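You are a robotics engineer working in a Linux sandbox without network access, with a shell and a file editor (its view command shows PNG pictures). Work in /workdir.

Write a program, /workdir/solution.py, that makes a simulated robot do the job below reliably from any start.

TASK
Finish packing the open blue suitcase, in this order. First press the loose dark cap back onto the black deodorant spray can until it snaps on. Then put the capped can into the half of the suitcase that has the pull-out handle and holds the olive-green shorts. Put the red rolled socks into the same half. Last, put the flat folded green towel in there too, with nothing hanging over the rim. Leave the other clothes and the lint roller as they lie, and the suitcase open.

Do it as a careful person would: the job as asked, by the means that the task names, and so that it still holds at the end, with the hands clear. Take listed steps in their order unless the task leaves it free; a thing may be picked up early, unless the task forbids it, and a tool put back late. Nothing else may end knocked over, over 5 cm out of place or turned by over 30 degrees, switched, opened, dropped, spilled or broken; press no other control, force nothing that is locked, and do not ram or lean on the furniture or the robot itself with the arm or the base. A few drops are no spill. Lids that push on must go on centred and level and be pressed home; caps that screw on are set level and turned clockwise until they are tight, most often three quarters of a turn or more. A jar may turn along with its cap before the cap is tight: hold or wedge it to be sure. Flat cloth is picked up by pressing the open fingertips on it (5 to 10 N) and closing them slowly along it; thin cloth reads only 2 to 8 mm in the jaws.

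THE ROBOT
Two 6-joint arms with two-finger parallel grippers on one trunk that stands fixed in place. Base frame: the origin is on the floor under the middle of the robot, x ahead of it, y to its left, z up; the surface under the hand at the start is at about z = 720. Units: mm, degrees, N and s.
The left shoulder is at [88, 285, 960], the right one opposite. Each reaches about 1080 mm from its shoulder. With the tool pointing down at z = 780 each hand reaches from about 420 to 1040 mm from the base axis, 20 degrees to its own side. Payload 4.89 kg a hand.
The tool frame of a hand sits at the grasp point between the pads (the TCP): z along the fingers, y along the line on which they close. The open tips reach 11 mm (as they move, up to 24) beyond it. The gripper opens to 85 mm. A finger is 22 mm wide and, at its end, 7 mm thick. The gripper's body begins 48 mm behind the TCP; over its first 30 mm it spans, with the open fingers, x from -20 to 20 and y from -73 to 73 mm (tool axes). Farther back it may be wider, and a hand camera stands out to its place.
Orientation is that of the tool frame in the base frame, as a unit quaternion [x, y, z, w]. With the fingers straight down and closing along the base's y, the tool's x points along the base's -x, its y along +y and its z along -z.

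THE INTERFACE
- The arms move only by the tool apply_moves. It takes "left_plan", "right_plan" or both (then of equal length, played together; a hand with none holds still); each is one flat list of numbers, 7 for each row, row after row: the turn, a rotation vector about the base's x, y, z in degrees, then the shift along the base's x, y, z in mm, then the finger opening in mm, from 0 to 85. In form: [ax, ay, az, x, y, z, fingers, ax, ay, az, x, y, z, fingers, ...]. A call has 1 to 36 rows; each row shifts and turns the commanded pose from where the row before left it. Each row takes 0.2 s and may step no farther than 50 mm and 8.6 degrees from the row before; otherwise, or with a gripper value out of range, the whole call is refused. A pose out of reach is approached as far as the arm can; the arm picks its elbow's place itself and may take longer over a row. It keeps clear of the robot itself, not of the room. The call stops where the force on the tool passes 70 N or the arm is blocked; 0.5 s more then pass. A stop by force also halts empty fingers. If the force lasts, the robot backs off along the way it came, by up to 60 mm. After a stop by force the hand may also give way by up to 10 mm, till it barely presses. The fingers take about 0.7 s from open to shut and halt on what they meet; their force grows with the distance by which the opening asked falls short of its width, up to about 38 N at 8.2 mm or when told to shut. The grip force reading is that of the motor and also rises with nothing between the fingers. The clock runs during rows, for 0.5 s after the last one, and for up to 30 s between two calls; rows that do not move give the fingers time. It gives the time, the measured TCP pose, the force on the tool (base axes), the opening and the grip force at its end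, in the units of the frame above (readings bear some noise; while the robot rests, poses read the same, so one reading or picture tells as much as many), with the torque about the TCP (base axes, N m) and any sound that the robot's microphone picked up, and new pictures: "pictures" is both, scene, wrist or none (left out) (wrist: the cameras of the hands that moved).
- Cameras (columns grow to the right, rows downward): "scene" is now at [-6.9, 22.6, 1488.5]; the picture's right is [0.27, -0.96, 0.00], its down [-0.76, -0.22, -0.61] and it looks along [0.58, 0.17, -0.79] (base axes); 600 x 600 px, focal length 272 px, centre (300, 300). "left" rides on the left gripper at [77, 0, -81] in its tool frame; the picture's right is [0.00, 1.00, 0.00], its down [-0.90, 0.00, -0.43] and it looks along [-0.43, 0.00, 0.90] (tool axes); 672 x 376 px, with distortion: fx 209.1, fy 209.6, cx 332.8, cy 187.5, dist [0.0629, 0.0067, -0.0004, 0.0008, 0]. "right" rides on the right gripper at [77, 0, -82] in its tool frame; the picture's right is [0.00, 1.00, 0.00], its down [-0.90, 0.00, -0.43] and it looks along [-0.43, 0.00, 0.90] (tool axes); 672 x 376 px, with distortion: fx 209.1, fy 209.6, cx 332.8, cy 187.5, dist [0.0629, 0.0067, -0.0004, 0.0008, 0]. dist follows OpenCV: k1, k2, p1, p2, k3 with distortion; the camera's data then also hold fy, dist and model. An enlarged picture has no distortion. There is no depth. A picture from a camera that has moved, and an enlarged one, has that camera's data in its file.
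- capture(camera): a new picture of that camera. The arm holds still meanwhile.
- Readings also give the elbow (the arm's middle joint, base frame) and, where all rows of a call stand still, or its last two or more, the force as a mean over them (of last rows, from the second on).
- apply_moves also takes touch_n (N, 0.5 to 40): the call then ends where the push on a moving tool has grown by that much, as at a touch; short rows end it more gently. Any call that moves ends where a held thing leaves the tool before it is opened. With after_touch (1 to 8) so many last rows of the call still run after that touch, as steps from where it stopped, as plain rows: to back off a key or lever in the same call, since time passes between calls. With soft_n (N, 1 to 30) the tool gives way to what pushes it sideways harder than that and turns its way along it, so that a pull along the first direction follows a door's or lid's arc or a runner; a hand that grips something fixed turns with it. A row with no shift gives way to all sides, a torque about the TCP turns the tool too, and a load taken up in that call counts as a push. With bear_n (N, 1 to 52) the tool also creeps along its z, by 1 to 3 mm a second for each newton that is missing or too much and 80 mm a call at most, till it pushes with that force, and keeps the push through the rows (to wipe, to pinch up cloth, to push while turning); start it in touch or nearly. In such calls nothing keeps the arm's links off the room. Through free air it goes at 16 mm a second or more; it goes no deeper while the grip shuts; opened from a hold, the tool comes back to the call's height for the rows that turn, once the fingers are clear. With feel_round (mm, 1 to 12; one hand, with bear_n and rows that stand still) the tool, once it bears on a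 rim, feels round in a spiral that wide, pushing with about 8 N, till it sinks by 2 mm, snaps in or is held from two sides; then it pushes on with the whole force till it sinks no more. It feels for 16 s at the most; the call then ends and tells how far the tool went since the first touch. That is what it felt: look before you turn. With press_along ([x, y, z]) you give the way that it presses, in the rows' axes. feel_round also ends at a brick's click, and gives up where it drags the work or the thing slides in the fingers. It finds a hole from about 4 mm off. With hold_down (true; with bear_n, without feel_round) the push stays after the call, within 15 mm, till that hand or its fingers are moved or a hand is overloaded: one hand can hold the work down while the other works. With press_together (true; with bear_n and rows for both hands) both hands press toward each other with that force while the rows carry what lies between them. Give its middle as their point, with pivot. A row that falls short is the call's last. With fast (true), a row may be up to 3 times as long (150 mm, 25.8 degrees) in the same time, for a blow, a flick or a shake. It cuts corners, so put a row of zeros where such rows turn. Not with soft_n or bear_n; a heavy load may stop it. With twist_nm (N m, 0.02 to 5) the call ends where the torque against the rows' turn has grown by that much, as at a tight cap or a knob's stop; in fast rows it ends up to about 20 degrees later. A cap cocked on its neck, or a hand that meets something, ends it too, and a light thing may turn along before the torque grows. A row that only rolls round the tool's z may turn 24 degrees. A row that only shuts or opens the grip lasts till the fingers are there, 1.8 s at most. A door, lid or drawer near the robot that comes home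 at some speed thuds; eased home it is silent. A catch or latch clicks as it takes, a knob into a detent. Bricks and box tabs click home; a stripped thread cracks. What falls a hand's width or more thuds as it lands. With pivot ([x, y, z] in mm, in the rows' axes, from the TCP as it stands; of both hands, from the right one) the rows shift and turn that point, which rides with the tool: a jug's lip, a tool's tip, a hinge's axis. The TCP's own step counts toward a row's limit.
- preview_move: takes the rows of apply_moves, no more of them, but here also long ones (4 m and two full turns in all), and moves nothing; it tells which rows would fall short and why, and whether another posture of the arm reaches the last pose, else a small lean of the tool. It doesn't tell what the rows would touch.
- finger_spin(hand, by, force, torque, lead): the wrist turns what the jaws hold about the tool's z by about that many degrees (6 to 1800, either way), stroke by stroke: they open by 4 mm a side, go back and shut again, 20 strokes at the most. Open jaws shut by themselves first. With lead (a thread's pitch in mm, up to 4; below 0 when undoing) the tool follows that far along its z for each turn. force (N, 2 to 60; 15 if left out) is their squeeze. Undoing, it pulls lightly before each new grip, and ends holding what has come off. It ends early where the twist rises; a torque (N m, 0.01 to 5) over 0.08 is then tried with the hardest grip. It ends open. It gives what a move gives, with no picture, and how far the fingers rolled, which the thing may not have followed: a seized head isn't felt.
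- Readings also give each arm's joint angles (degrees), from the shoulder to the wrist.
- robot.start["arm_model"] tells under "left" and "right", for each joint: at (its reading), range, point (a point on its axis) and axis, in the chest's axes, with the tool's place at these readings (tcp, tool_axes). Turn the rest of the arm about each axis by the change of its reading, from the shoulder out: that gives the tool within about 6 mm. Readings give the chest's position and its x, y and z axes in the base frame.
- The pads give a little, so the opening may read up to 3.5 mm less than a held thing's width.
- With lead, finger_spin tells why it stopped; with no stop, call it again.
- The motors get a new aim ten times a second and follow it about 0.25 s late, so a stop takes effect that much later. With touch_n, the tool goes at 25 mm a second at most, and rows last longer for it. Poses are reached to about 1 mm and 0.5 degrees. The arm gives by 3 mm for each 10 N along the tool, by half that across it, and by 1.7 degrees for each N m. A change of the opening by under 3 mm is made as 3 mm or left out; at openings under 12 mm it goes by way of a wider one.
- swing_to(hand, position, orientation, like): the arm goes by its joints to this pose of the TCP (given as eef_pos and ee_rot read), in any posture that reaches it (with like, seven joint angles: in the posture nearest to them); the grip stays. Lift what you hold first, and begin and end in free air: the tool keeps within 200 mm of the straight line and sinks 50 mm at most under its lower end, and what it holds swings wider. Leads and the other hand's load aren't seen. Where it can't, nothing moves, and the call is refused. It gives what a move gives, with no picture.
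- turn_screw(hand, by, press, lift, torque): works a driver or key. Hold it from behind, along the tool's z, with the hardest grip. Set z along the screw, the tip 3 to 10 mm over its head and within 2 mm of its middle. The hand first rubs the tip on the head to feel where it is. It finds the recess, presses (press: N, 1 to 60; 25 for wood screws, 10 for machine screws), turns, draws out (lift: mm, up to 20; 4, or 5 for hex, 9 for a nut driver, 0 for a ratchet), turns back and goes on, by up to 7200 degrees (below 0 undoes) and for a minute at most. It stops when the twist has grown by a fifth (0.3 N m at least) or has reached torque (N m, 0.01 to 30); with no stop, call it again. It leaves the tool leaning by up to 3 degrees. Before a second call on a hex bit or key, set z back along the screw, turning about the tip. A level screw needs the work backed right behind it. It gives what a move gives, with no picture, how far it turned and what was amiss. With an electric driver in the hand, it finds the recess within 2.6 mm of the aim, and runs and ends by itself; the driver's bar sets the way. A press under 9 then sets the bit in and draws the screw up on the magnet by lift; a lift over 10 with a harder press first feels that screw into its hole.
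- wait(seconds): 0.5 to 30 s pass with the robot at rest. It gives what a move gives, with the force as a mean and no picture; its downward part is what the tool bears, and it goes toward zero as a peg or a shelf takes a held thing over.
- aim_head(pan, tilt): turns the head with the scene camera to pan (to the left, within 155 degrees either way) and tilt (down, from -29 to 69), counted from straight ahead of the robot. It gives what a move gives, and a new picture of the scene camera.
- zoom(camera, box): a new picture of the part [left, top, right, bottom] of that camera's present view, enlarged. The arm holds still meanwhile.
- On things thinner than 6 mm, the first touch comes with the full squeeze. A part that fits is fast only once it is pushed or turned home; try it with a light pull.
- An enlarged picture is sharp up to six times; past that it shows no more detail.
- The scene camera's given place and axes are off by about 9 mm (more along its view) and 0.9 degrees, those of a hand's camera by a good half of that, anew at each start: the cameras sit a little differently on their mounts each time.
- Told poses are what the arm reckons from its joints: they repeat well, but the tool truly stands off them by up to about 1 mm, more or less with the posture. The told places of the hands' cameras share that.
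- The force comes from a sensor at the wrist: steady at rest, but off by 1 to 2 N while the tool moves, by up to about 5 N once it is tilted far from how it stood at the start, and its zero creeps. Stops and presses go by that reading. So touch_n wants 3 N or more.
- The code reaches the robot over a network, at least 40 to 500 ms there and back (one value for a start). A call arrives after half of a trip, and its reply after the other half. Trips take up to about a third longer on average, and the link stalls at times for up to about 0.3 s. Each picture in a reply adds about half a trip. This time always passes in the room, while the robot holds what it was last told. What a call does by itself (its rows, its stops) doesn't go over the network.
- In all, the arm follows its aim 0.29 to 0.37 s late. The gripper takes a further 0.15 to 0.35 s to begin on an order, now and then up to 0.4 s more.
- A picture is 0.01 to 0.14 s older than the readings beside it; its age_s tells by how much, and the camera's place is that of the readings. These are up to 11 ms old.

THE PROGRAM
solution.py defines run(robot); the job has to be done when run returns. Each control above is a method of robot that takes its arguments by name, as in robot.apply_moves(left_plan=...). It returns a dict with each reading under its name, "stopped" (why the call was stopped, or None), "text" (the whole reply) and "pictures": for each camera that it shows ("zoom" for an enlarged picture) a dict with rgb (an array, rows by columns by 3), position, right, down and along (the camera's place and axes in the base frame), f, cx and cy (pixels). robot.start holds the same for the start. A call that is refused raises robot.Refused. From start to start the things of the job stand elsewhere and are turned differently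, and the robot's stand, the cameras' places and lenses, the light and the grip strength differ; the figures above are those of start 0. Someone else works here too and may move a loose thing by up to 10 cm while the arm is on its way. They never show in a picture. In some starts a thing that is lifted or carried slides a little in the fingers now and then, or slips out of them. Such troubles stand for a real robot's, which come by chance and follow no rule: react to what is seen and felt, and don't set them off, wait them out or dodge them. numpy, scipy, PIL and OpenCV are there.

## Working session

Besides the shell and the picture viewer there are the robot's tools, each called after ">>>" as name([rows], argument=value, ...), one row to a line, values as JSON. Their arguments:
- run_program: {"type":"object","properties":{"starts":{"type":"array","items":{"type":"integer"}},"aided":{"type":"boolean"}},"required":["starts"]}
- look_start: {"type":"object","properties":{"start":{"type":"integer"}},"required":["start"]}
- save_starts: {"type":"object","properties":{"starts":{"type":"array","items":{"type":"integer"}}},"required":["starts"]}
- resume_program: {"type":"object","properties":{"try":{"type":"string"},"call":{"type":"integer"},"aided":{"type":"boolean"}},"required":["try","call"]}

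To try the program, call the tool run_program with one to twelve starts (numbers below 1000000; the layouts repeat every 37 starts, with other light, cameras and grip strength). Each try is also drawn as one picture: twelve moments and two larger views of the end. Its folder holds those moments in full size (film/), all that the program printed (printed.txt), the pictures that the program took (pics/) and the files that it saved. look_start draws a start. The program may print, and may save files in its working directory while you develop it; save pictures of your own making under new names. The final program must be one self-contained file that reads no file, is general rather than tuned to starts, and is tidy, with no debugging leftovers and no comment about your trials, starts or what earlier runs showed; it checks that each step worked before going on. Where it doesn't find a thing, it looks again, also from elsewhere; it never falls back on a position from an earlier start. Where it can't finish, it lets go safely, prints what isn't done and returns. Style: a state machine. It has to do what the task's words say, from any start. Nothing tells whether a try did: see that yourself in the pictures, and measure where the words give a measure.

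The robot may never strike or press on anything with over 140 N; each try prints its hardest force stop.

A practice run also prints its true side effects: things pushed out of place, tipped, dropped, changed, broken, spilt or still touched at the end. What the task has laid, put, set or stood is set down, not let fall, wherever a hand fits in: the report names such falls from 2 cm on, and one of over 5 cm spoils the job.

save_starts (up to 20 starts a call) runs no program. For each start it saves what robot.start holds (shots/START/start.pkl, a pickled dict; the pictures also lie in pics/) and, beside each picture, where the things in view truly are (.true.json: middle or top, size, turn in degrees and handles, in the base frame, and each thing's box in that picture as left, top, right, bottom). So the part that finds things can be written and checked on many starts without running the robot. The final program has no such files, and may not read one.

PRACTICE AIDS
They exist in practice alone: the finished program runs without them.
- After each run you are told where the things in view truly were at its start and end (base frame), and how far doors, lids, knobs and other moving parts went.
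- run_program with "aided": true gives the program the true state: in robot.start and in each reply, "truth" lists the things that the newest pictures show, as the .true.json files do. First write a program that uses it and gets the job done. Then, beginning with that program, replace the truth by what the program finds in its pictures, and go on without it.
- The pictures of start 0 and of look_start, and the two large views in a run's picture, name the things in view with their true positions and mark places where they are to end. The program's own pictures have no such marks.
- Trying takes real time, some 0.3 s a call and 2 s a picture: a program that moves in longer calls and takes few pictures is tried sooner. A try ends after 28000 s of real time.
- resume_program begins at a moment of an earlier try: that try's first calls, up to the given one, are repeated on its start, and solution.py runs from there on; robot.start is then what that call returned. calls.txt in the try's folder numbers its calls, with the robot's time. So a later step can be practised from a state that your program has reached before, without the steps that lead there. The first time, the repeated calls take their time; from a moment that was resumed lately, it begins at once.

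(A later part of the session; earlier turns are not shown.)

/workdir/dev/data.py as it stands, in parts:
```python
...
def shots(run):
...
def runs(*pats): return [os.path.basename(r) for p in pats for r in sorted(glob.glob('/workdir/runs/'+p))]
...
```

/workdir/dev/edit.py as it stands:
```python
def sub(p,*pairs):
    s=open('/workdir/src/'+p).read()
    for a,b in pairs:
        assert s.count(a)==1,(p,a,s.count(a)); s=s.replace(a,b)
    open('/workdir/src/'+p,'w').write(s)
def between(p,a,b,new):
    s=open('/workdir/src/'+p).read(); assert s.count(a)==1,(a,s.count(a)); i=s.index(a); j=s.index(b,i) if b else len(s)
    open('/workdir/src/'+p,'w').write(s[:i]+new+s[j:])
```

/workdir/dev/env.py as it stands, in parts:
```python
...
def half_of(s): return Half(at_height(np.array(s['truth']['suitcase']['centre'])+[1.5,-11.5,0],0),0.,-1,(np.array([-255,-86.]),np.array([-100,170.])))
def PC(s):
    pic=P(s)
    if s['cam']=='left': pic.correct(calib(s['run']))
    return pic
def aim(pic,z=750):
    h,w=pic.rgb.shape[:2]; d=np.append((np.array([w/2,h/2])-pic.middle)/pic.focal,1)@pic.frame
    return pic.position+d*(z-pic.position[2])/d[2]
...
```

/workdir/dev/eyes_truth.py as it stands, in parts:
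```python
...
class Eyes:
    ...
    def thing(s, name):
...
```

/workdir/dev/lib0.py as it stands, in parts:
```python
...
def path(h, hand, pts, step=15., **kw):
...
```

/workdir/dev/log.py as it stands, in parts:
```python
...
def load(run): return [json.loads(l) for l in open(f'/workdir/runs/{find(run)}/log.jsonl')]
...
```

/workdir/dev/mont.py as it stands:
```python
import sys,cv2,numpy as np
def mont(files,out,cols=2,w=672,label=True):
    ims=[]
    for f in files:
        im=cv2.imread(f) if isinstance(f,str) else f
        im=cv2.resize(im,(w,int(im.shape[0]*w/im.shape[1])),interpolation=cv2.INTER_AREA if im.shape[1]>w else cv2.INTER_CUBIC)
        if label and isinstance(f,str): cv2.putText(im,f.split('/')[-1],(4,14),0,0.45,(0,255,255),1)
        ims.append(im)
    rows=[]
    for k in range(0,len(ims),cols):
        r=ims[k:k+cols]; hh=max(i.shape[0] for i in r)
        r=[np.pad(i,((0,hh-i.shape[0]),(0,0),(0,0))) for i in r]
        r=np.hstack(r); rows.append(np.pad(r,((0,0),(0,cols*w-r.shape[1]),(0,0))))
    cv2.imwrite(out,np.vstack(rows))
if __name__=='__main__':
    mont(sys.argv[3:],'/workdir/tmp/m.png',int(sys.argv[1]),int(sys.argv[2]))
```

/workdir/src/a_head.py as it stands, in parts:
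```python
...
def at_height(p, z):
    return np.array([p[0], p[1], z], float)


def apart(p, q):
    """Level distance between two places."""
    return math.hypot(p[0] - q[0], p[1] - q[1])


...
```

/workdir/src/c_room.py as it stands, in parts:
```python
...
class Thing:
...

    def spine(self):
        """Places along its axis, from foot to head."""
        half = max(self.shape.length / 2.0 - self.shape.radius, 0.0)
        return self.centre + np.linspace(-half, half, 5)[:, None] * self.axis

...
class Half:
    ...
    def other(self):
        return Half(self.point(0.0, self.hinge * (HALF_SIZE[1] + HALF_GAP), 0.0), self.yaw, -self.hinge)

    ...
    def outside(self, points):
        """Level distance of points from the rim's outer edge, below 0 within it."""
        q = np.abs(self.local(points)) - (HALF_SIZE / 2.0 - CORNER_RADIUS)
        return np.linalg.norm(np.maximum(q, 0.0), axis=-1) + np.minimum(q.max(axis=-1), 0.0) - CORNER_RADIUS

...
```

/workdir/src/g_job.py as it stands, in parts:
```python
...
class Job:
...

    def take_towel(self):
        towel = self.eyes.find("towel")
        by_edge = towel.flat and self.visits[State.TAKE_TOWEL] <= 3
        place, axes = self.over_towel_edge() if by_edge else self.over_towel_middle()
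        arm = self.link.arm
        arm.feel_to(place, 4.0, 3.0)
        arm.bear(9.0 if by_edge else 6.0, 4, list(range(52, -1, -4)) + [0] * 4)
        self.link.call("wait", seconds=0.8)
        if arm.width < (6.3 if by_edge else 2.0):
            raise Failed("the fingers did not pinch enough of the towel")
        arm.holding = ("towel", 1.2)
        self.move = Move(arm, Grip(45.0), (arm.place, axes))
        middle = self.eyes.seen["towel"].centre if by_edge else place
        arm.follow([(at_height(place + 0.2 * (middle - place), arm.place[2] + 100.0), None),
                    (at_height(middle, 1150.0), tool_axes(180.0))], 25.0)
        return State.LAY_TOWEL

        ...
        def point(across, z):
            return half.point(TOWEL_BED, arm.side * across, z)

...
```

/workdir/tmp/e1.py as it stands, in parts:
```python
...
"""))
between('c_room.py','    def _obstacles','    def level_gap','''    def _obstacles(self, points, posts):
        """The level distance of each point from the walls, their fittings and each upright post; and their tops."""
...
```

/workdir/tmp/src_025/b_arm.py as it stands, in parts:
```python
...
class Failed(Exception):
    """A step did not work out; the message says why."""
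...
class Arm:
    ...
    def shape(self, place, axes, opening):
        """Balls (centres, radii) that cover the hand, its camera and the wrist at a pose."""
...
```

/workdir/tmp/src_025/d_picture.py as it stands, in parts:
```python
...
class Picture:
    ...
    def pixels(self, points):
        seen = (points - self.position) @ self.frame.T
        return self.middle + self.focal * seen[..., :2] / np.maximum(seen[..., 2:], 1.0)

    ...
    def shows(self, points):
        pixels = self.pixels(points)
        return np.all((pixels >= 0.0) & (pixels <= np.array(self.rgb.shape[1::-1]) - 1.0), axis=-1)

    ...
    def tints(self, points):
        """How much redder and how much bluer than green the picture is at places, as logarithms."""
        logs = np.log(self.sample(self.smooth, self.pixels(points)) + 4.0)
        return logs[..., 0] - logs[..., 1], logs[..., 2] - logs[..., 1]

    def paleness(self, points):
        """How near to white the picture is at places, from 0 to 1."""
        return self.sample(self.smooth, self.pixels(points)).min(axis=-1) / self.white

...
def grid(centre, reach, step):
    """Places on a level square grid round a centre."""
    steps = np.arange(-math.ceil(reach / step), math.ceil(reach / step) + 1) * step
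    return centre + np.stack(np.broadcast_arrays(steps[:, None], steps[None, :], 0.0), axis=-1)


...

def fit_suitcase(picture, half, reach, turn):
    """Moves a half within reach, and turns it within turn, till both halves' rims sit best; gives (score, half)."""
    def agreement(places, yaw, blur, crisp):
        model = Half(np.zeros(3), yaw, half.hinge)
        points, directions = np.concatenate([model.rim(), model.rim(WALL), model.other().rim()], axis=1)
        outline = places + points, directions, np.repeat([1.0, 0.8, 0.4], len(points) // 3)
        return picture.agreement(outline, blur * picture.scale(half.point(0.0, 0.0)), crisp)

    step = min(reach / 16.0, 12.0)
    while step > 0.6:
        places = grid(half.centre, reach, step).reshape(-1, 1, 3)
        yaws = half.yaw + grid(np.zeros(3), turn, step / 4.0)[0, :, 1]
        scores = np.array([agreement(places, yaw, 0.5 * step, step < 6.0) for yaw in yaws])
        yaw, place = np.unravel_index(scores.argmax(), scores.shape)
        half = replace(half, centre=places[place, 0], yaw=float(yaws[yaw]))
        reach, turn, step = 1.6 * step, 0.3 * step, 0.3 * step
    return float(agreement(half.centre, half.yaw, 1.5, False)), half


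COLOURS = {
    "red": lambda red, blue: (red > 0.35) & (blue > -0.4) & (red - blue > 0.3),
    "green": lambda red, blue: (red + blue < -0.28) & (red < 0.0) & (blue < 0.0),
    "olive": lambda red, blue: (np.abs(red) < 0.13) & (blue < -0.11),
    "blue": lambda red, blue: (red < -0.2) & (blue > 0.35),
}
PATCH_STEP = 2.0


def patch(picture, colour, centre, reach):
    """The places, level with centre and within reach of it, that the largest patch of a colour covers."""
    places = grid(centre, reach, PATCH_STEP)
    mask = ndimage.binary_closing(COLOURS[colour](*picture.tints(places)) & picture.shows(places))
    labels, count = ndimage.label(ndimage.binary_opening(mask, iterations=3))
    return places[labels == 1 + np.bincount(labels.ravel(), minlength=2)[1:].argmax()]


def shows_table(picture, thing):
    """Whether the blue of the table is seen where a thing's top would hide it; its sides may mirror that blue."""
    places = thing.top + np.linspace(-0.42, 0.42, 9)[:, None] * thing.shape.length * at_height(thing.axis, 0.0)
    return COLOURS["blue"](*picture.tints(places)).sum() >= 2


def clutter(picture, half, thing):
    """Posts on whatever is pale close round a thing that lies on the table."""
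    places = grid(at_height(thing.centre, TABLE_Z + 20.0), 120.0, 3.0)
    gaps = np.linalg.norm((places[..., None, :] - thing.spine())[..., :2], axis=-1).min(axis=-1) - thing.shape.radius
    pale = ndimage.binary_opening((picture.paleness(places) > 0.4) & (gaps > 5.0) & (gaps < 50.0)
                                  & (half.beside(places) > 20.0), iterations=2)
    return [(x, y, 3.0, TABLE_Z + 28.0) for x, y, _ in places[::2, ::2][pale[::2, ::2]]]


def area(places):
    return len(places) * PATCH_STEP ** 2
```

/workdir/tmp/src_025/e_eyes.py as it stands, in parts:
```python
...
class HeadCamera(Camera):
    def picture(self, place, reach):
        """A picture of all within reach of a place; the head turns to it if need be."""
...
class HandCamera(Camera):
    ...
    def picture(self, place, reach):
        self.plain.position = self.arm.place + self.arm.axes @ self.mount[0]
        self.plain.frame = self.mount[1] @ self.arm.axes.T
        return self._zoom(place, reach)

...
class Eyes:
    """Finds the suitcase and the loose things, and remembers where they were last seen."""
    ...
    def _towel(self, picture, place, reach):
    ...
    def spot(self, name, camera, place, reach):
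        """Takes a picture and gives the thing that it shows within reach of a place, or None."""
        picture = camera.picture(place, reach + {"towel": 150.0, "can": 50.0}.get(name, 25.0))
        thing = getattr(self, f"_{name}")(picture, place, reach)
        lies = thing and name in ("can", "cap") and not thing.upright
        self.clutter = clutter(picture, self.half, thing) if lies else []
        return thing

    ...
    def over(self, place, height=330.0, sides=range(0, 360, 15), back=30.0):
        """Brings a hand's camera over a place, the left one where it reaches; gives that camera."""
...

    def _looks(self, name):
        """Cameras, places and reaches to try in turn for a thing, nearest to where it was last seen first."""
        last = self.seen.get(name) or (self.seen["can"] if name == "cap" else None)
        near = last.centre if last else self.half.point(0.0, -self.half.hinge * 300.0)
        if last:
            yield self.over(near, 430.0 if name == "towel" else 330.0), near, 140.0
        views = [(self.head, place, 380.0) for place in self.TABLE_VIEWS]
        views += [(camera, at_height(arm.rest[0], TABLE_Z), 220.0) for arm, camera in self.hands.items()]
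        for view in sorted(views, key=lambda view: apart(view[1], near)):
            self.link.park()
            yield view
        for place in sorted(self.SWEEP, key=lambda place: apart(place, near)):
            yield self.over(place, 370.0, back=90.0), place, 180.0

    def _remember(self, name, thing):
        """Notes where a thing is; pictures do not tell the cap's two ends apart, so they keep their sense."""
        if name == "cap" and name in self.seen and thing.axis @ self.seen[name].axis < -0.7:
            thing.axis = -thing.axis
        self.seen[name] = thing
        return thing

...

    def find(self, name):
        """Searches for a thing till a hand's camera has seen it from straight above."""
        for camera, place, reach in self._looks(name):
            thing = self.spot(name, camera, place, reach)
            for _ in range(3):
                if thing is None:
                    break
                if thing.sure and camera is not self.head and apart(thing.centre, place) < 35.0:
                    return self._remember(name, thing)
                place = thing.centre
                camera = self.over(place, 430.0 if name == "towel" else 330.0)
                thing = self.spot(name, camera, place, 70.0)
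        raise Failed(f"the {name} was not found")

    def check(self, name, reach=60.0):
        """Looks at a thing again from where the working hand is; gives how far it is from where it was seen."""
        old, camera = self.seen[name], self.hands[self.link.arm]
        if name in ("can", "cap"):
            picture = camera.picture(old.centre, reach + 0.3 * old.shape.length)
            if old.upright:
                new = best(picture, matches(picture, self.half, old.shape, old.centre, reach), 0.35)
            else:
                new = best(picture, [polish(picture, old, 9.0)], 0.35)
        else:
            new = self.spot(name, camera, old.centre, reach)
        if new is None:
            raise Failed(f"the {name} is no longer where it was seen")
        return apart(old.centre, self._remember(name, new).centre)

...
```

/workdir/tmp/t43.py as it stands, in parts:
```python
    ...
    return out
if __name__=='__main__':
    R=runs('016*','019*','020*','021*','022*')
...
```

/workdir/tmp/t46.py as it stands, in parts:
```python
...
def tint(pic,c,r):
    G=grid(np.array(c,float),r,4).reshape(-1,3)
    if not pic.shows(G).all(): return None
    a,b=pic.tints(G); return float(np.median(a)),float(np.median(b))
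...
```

View /workdir/tmp/m.png

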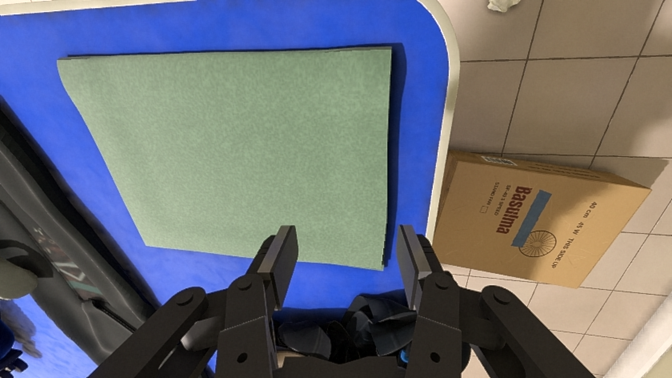

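```bash
cd /workdir; cat > tmp/e3.py <<'EOF'
import sys; sys.path.insert(0,'dev')
from edit import *
between('d_picture.py','COLOURS = {','def clutter','''COLOURS = {
    "red": lambda red, blue, pale: (red > 0.35) & (blue > -0.4) & (red - blue > 0.3),
    "green": lambda red, blue, pale: ((red + blue) * np.maximum(pale / 0.35, 1.0) < -0.28) & (red < 0.0) & (blue < 0.0),
    "olive": lambda red, blue, pale: (np.abs(red) < 0.13) & (blue < -0.11),
    "blue": lambda red, blue, pale: (red < -0.2) & (blue > 0.35),
}
PATCH_STEP = 2.0


def coloured(picture, colour, places):
    """Which places a picture shows in a colour; glare weakens a tint."""
    return COLOURS[colour](*picture.tints(places), picture.paleness(places)) & picture.shows(places)


def patch(picture, colour, centre, reach):
    """The places, level with centre and within reach of it, that the largest patch of a colour covers."""
    places = grid(centre, reach, PATCH_STEP)
    mask = ndimage.binary_closing(coloured(picture, colour, places))
    labels, count = ndimage.label(ndimage.binary_opening(mask, iterations=3))
    return places[labels == 1 + np.bincount(labels.ravel(), minlength=2)[1:].argmax()]


def shows_table(picture, thing):
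    """Whether the blue of the table is seen where a thing's top would hide it; its sides may mirror that blue."""
    places = thing.top + np.linspace(-0.42, 0.42, 9)[:, None] * thing.shape.length * at_height(thing.axis, 0.0)
    return coloured(picture, "blue", places).sum() >= 2


''')
sub('e_eyes.py',('COLOURS["blue"](*picture.tints(places))','coloured(picture, "blue", places)'))
EOF
python3 tmp/e3.py; grep -n COLOURS src/*
cat > tmp/t55.py <<'EOF'
import sys; sys.path.insert(0,'dev')
from env import *
import types,pickle
from multiprocessing import Pool
cv2.setNumThreads(1)
NEW=COLOURS['green']; OLD=lambda red,blue,pale:(red+blue<-0.28)&(red<0)&(blue<0)
def work(r):
    out=[]
    for s in shots(r):
        if not s['zoom'] or 'suitcase' not in s['truth'] or s['state'] not in('take_towel','inspect'): continue
        pic=PC(s); e=types.SimpleNamespace(half=half_of(s)); T=s['truth'].get('towel'); res=[]
        for rule in(OLD,NEW):
            COLOURS['green']=rule
            if s['state']=='inspect':
                p=patch(pic,'green',e.half.point(0,0),400.); res.append((round(area(p)),round(float(e.half.outside(p).max()),1) if len(p) else None))
            else:
                near=s['cam']=='left' and pic.position[2]<1000
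                place=np.array(T['centre'],float) if near else aim(pic,729)
                t=Eyes._towel(e,pic,place,60. if near else 380. if s['cam']=='scene' else 220.)
                res.append(None if t is None else (round(apart(t.centre,T['centre']),1) if T else 999,t.flat,round(area(t.places))))
        out.append((r,s['n'],s['state'],s['cam'],T and T['centre'][2],res))
    return out
if __name__=='__main__':
    with Pool(2) as p: res=sum(p.map(work,runs('016*','018*','019*','02[0-4]*','026*'),1),[])
    pickle.dump(res,open('tmp/t55.pkl','wb'))
    for st in('take_towel','inspect'):
        R=[r for r in res if r[2]==st]; print(st,len(R))
        for r in R:
            a,b=r[5]
            if st=='inspect':
                if abs(a[0]-b[0])>2500 or (b[1] is not None and b[1]>-12): print(r)
            elif (a is None)!=(b is None) or (a and (abs(a[0]-b[0])>2.5 or a[1]!=b[1])) or (b and b[0]>9 and r[3]!='scene'): print(r)
EOF
python3 tmp/t55.py
```

```text
src/d_picture.py:234:COLOURS = {
src/d_picture.py:245:    return COLOURS[colour](*picture.tints(places), picture.paleness(places)) & picture.shows(places)
take_towel 258
('016_start102', 94, 'take_towel', 'left', 725.0, [(121.1, np.False_, 13088), (122.0, np.False_, 13460)])
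('016_start105', 97, 'take_towel', 'left', 725.0, [(100.8, np.False_, 10612), (101.3, np.False_, 10956)])
('016_start13', 197, 'take_towel', 'left', 725.0, [(62.8, np.False_, 28876), (64.7, np.False_, 29744)])
('018_start32', 82, 'take_towel', 'scene', 725.0, [(89.5, np.False_, 19216), (92.3, np.False_, 21536)])
('018_start9', 124, 'take_towel', 'scene', 725.0, [None, (94.4, np.False_, 9560)])
('020_start11', 100, 'take_towel', 'left', 770.0, [(13.6, np.False_, 29676), (27.5, np.False_, 35228)])
('020_start3', 105, 'take_towel', 'left', 725.0, [(11.7, np.True_, 47996), (3.2, np.True_, 59660)])
('020_start5', 111, 'take_towel', 'left', 744.0, [(8.4, np.False_, 22128), (9.9, np.False_, 22924)])
('020_start9', 95, 'take_towel', 'scene', 725.0, [None, (94.2, np.False_, 9596)])
('020_start9', 113, 'take_towel', 'left', 753.0, [(27.6, np.False_, 17896), (28.1, np.False_, 19900)])
('021_start12', 96, 'take_towel', 'left', 725.0, [(9.0, np.False_, 52680), (7.1, np.True_, 53172)])
('024_start312', 102, 'take_towel', 'left', 725.0, [(4.9, np.False_, 53056), (4.9, np.True_, 53492)])
('024_start315', 89, 'take_towel', 'left', 725.0, [(69.4, np.False_, 12044), (69.4, np.False_, 12352)])
('024_start316', 85, 'take_towel', 'left', 725.0, [(1.9, np.True_, 52436), (1.4, np.False_, 52676)])
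('026_start1029', 91, 'take_towel', 'left', 725.0, [(41.6, np.False_, 35652), (5.1, np.True_, 58212)])
('026_start1029', 93, 'take_towel', 'left', 725.0, [(60.1, np.False_, 28804), (5.0, np.True_, 58096)])
('026_start1029', 95, 'take_towel', 'left', 725.0, [(38.8, np.False_, 27848), (2.8, np.False_, 47124)])
('026_start1029', 97, 'take_towel', 'left', 725.0, [(58.2, np.False_, 30504), (5.1, np.True_, 58644)])
('026_start1029', 105, 'take_towel', 'left', 725.0, [(41.6, np.False_, 36300), (5.1, np.True_, 58416)])
('026_start1029', 107, 'take_towel', 'left', 725.0, [(59.4, np.False_, 27764), (5.1, np.True_, 58092)])
('026_start1029', 109, 'take_towel', 'left', 725.0, [(34.7, np.False_, 37660), (34.5, np.False_, 44712)])
('026_start1029', 111, 'take_towel', 'left', 725.0, [(53.5, np.False_, 29412), (5.0, np.True_, 57528)])
('026_start1029', 119, 'take_towel', 'left', 725.0, [(43.4, np.False_, 36308), (5.1, np.True_, 58440)])
('026_start1029', 121, 'take_towel', 'left', 725.0, [(63.3, np.False_, 27868), (5.0, np.True_, 57876)])
('026_start1029', 123, 'take_towel', 'left', 725.0, [(46.7, np.False_, 26184), (2.8, np.False_, 47032)])
('026_start1029', 125, 'take_towel', 'left', 725.0, [(64.2, np.False_, 29096), (5.1, np.True_, 58472)])
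inspect 42
('019_start203', 98, 'inspect', 'left', 756.0, [(36860, -29.5), (40028, -29.5)])
('024_start317', 103, 'inspect', 'left', 759.0, [(31292, -33.5), (36068, -33.5)])
('026_start1029', 144, 'inspect', 'left', 760.0, [(18232, -51.5), (20864, -47.5)])
```

```bash
cd /workdir; cat > tmp/t56.py <<'EOF'
import sys; sys.path.insert(0,'dev')
from env import *
import pickle
res=pickle.load(open('tmp/t55.pkl','rb')); cache={}
hi=[];lo=[]
for r in res:
    if r[2]!='take_towel' or r[3]!='left' or r[4]!=725 or r[5][1] is None: continue
    S=cache.setdefault(r[0],{s['n']:s for s in shots(r[0])}); z=S[r[1]]['read']['left_eef_pos'][2]
    (hi if 1050<z<1080 else lo if z<900 else []).append((r[5][1],r[0],r[1]))
print(len(hi),[h for h in hi if not h[0][1] or h[0][0]>7]); print(np.percentile([h[0][2] for h in hi],[0,10,50,100]))
print(len(lo),np.percentile([h[0][0] for h in lo],[50,90,98]),[h for h in lo if h[0][0]>7])
res=pickle.load(open('tmp/t43.pkl','rb'))
for name in('bare','capped','cap'):
  for cam in('left','scene'):
    R=[r for r in res if r['name']==name and r['cam']==cam]
    T=[r['true'] for r in R if r['vis'] and (cam=='scene' or r['off']<75)]; F=sorted((round(r['false'][0],2) for r in R),reverse=True)
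    print(name,cam,len(T),np.percentile(T,[0,2,10,50]).round(2) if T else None,'false',F[:10])
EOF
python3 tmp/t56.py; python3 dev/log.py 026_start1030 0 40 notes | head -20
```

```text
73 [((1.6, np.False_, 49056), '016_start102', 96), ((7.6, np.False_, 43872), '019_start104', 99), ((69.4, np.False_, 12352), '024_start315', 89), ((1.4, np.False_, 52676), '024_start316', 85), ((7.2, np.True_, 61280), '026_start1030', 112)]
[12352. 55184. 61008. 61756.]
55 [5.    6.1   7.068] [((7.1, np.True_, 53172), '021_start12', 96), ((34.5, np.False_, 44712), '026_start1029', 109)]
bare left 192 [0.55 0.65 0.74 0.8 ] false [0.57, 0.56, 0.55, 0.55, 0.55, 0.54, 0.54, 0.54, 0.54, 0.54]
bare scene 28 [0.68 0.68 0.7  0.74] false [0.42, 0.42, 0.41, 0.41, 0.4, 0.4, 0.4, 0.39, 0.37, 0.35]
capped left 57 [0.7  0.72 0.79 0.9 ] false [0.5, 0.5, 0.49, 0.48, 0.48, 0.48, 0.48, 0.47, 0.47, 0.47]
capped scene 0 None false [0.58, 0.58, 0.55, 0.5, 0.45, 0.44, 0.44, 0.43, 0.42, 0.42]
cap left 46 [0.63 0.74 0.82 0.87] false [0.86, 0.86, 0.83, 0.82, 0.78, 0.72, 0.68, 0.67, 0.63, 0.61]
cap scene 21 [0.   0.21 0.67 0.71] false [0.68, 0.58, 0.58, 0.58, 0.56, 0.54, 0.53, 0.51, 0.49, 0.47]
     > best 0.71 0.32 ; spot can scene bare [332.8, 171.3, 797.0] up err [-2.2, 0.3, 0.0]
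     > best 0.60 0.40 ; best 0.60 0.40 ; spot can left bare [332.6, 171.1, 797.0] up err [-2.4, 0.1, 0.0]
     > best 0.59 0.40 ; best 0.59 0.40 ; spot can left bare [332.4, 171.3, 797.0] up err [-2.6, 0.3, 0.0]
     > best 0.58 0.40 ; best 0.58 0.40 ; spot can left bare [332.3, 172.1, 797.0] up err [-2.7, 1.1, 0.0]
     > best 0.43 0.43 ; best 0.47 0.43 ; spot can scene None
     > best 0.27 0.23 ; best 0.46 0.31 ; spot can left None
     > best 0.52 0.43 ; best 0.52 0.43 ; spot can scene capped [329.0, -491.7, 829.5] up err [-6.0, -662.7, 32.5]
     > best 0.22 0.20 ; best 0.22 0.21 ; spot can right None
     > best 0.27 0.26 ; best 0.34 0.31 ; spot can right None
     > best 0.39 0.34 ; best 0.43 0.40 ; spot can left None
     > best 0.27 0.27 ; best 0.38 0.27 ; spot can left None
     > best 0.71 0.51 ; spot can left bare [332.3, 177.6, 797.0] up err [-2.7, 6.6, 0.0]
     > best 0.64 0.43 ; spot can left bare [332.4, 171.2, 797.0] up err [-2.6, 0.2, 0.0]
     > best 0.92 0.46
     > best 0.57 0.26
     > best 0.57 0.29
     > best 0.56 0.18
     > best 0.72 0.20 ; calib [0.6, 1.58, -11.97, -0.18, 0.25, 0.19]  [334.4, 172.7, 797.0] up err [-0.6, 1.7, 0.0]
```

```bash
cd /workdir; cat > tmp/t57.py <<'EOF'
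import sys; sys.path.insert(0,'dev')
from env import *
import types
ims=[]
for r,n in (('016_start102',96),('019_start104',99),('024_start316',85),('024_start315',89)):
    s=[s for s in shots(r) if s['n']==n][0]; pic=PC(s); e=types.SimpleNamespace(half=half_of(s))
    t=Eyes._towel(e,pic,aim(pic,729),220.); im=pic.rgb[:,:,::-1].astype(np.uint8).copy()
    for p in pic.pixels(t.places[::7]): cv2.circle(im,(int(p[0]),int(p[1])),0,(0,0,255),-1)
    print(im.shape,cv2.minAreaRect(t.places[:,:2].astype(np.float32)))
    ims.append(cv2.resize(im,(int(im.shape[1]*400/im.shape[0]),400)))
cv2.imwrite('tmp/m.png',np.hstack(ims))
EOF
python3 tmp/t57.py
```

```text
(378, 672, 3) ((353.5498962402344, 649.7933959960938), (301.3233947753906, 199.9771270751953), 89.53419494628906)
(378, 672, 3) ((409.1395568847656, 702.6649169921875), (301.13623046875, 184.00990295410156), 89.56263732910156)
(378, 672, 3) ((402.19586181640625, 651.4068603515625), (303.8134460449219, 204.5467987060547), 89.18734741210938)
(378, 672, 3) ((471.4040222167969, 697.5541381835938), (302.14599609375, 65.89747619628906), 88.75463104248047)
```

View /workdir/tmp/m.png

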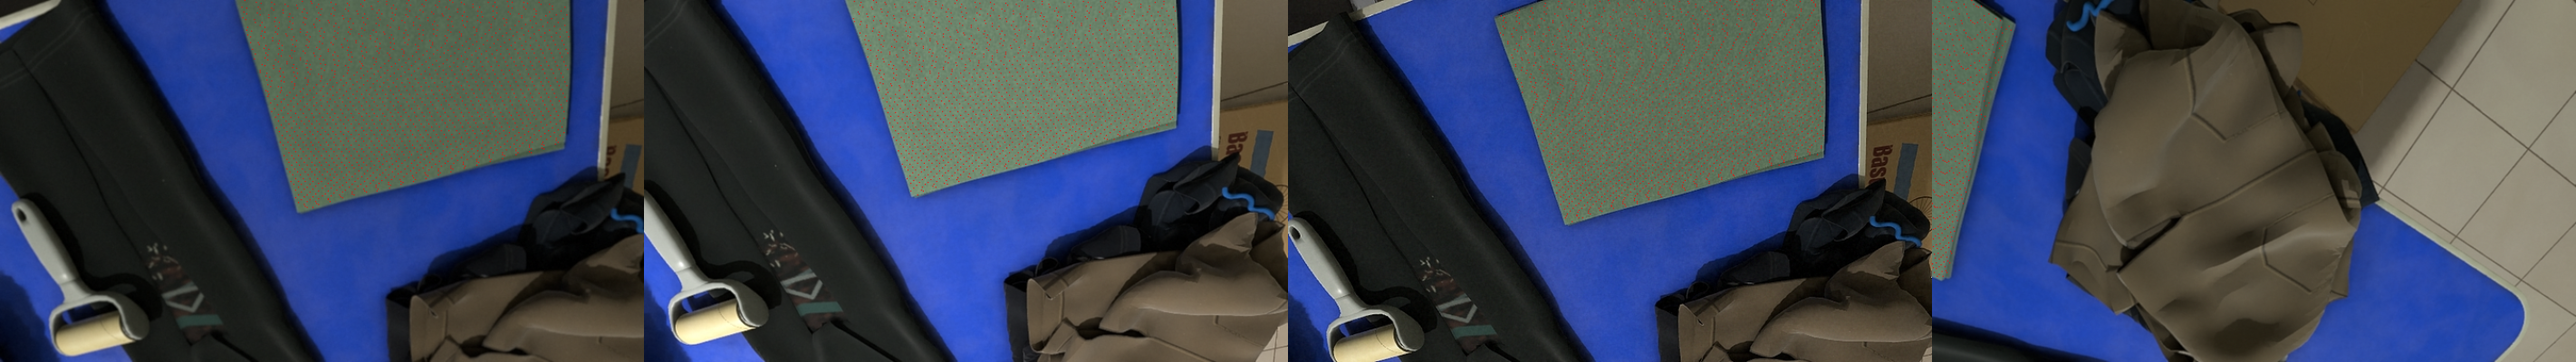

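```bash
cd /workdir; cat > tmp/e4.py <<'EOF'
import sys; sys.path.insert(0,'dev')
from edit import *
sub('c_room.py',('''    def spine(self):''','''    def same(self, other):
        """Whether another look showed the same shape in much the same place."""
        return (other is not None and self.shape is other.shape and self.upright == other.upright
                and apart(self.centre, other.centre) < 25.0)

    def spine(self):'''))
sub('e_eyes.py',('''    def _looks(self, name):''','''    def _above(self, name, place):
        """Brings a hand's camera to where it sees the whole of a thing that is at a place."""
        return self.over(place, 430.0, back=80.0) if name == "towel" else self.over(place)

    def _looks(self, name):'''),
('yield self.over(near, 430.0 if name == "towel" else 330.0), near, 140.0','yield self._above(name, near), near, 140.0'))
between('e_eyes.py','    def find(self, name)','    def check(','''    def find(self, name):
        """Searches for a thing till a hand's camera has seen it from above, beyond doubt or as it was seen before."""
        known = self.seen.get(name)
        for camera, place, reach in self._looks(name):
            thing = self.spot(name, camera, place, reach)
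            for _ in range(3):
                if thing is None:
                    break
                if camera is not self.head and apart(thing.centre, place) < 35.0 and (thing.sure or thing.same(known)):
                    return self._remember(name, thing)
                known, place = thing if thing.sure else known, thing.centre
                camera = self._above(name, place)
                thing = self.spot(name, camera, place, 70.0)
        raise Failed(f"the {name} was not found")

''')
EOF
python3 tmp/e4.py; ./build.sh dev; awk 'length>120' src/*.py; cat dev/ends.py
```

```text
1512 solution.py
"""python3 dev/ends.py PATTERN... -> tmp/m.png : each run's last overview picture"""
import sys,glob,cv2,numpy as np,os
ims=[]
for p in sys.argv[1:]:
    for r in sorted(glob.glob('/workdir/runs/'+p)):
        f=sorted(glob.glob(r+'/pics/*_zoom.png'),key=lambda f:int(os.path.basename(f).split('_')[0]))[-1]
        im=cv2.imread(f); h,w=im.shape[:2]; im=(255*(im/255.)**0.75).astype(np.uint8)
        im=cv2.resize(im,(400,int(400*h/w)),interpolation=cv2.INTER_AREA); im=np.pad(im,((0,max(0,225-len(im))),(0,0),(0,0)))[:225].copy()
        cv2.putText(im,r.split('/')[-1],(2,14),0,0.5,(0,255,255)); ims.append(im)
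ims+=[np.zeros_like(ims[0])]*(-len(ims)%4)
cv2.imwrite('/workdir/tmp/m.png',np.vstack([np.hstack(ims[i:i+4]) for i in range(0,len(ims),4)]))
```

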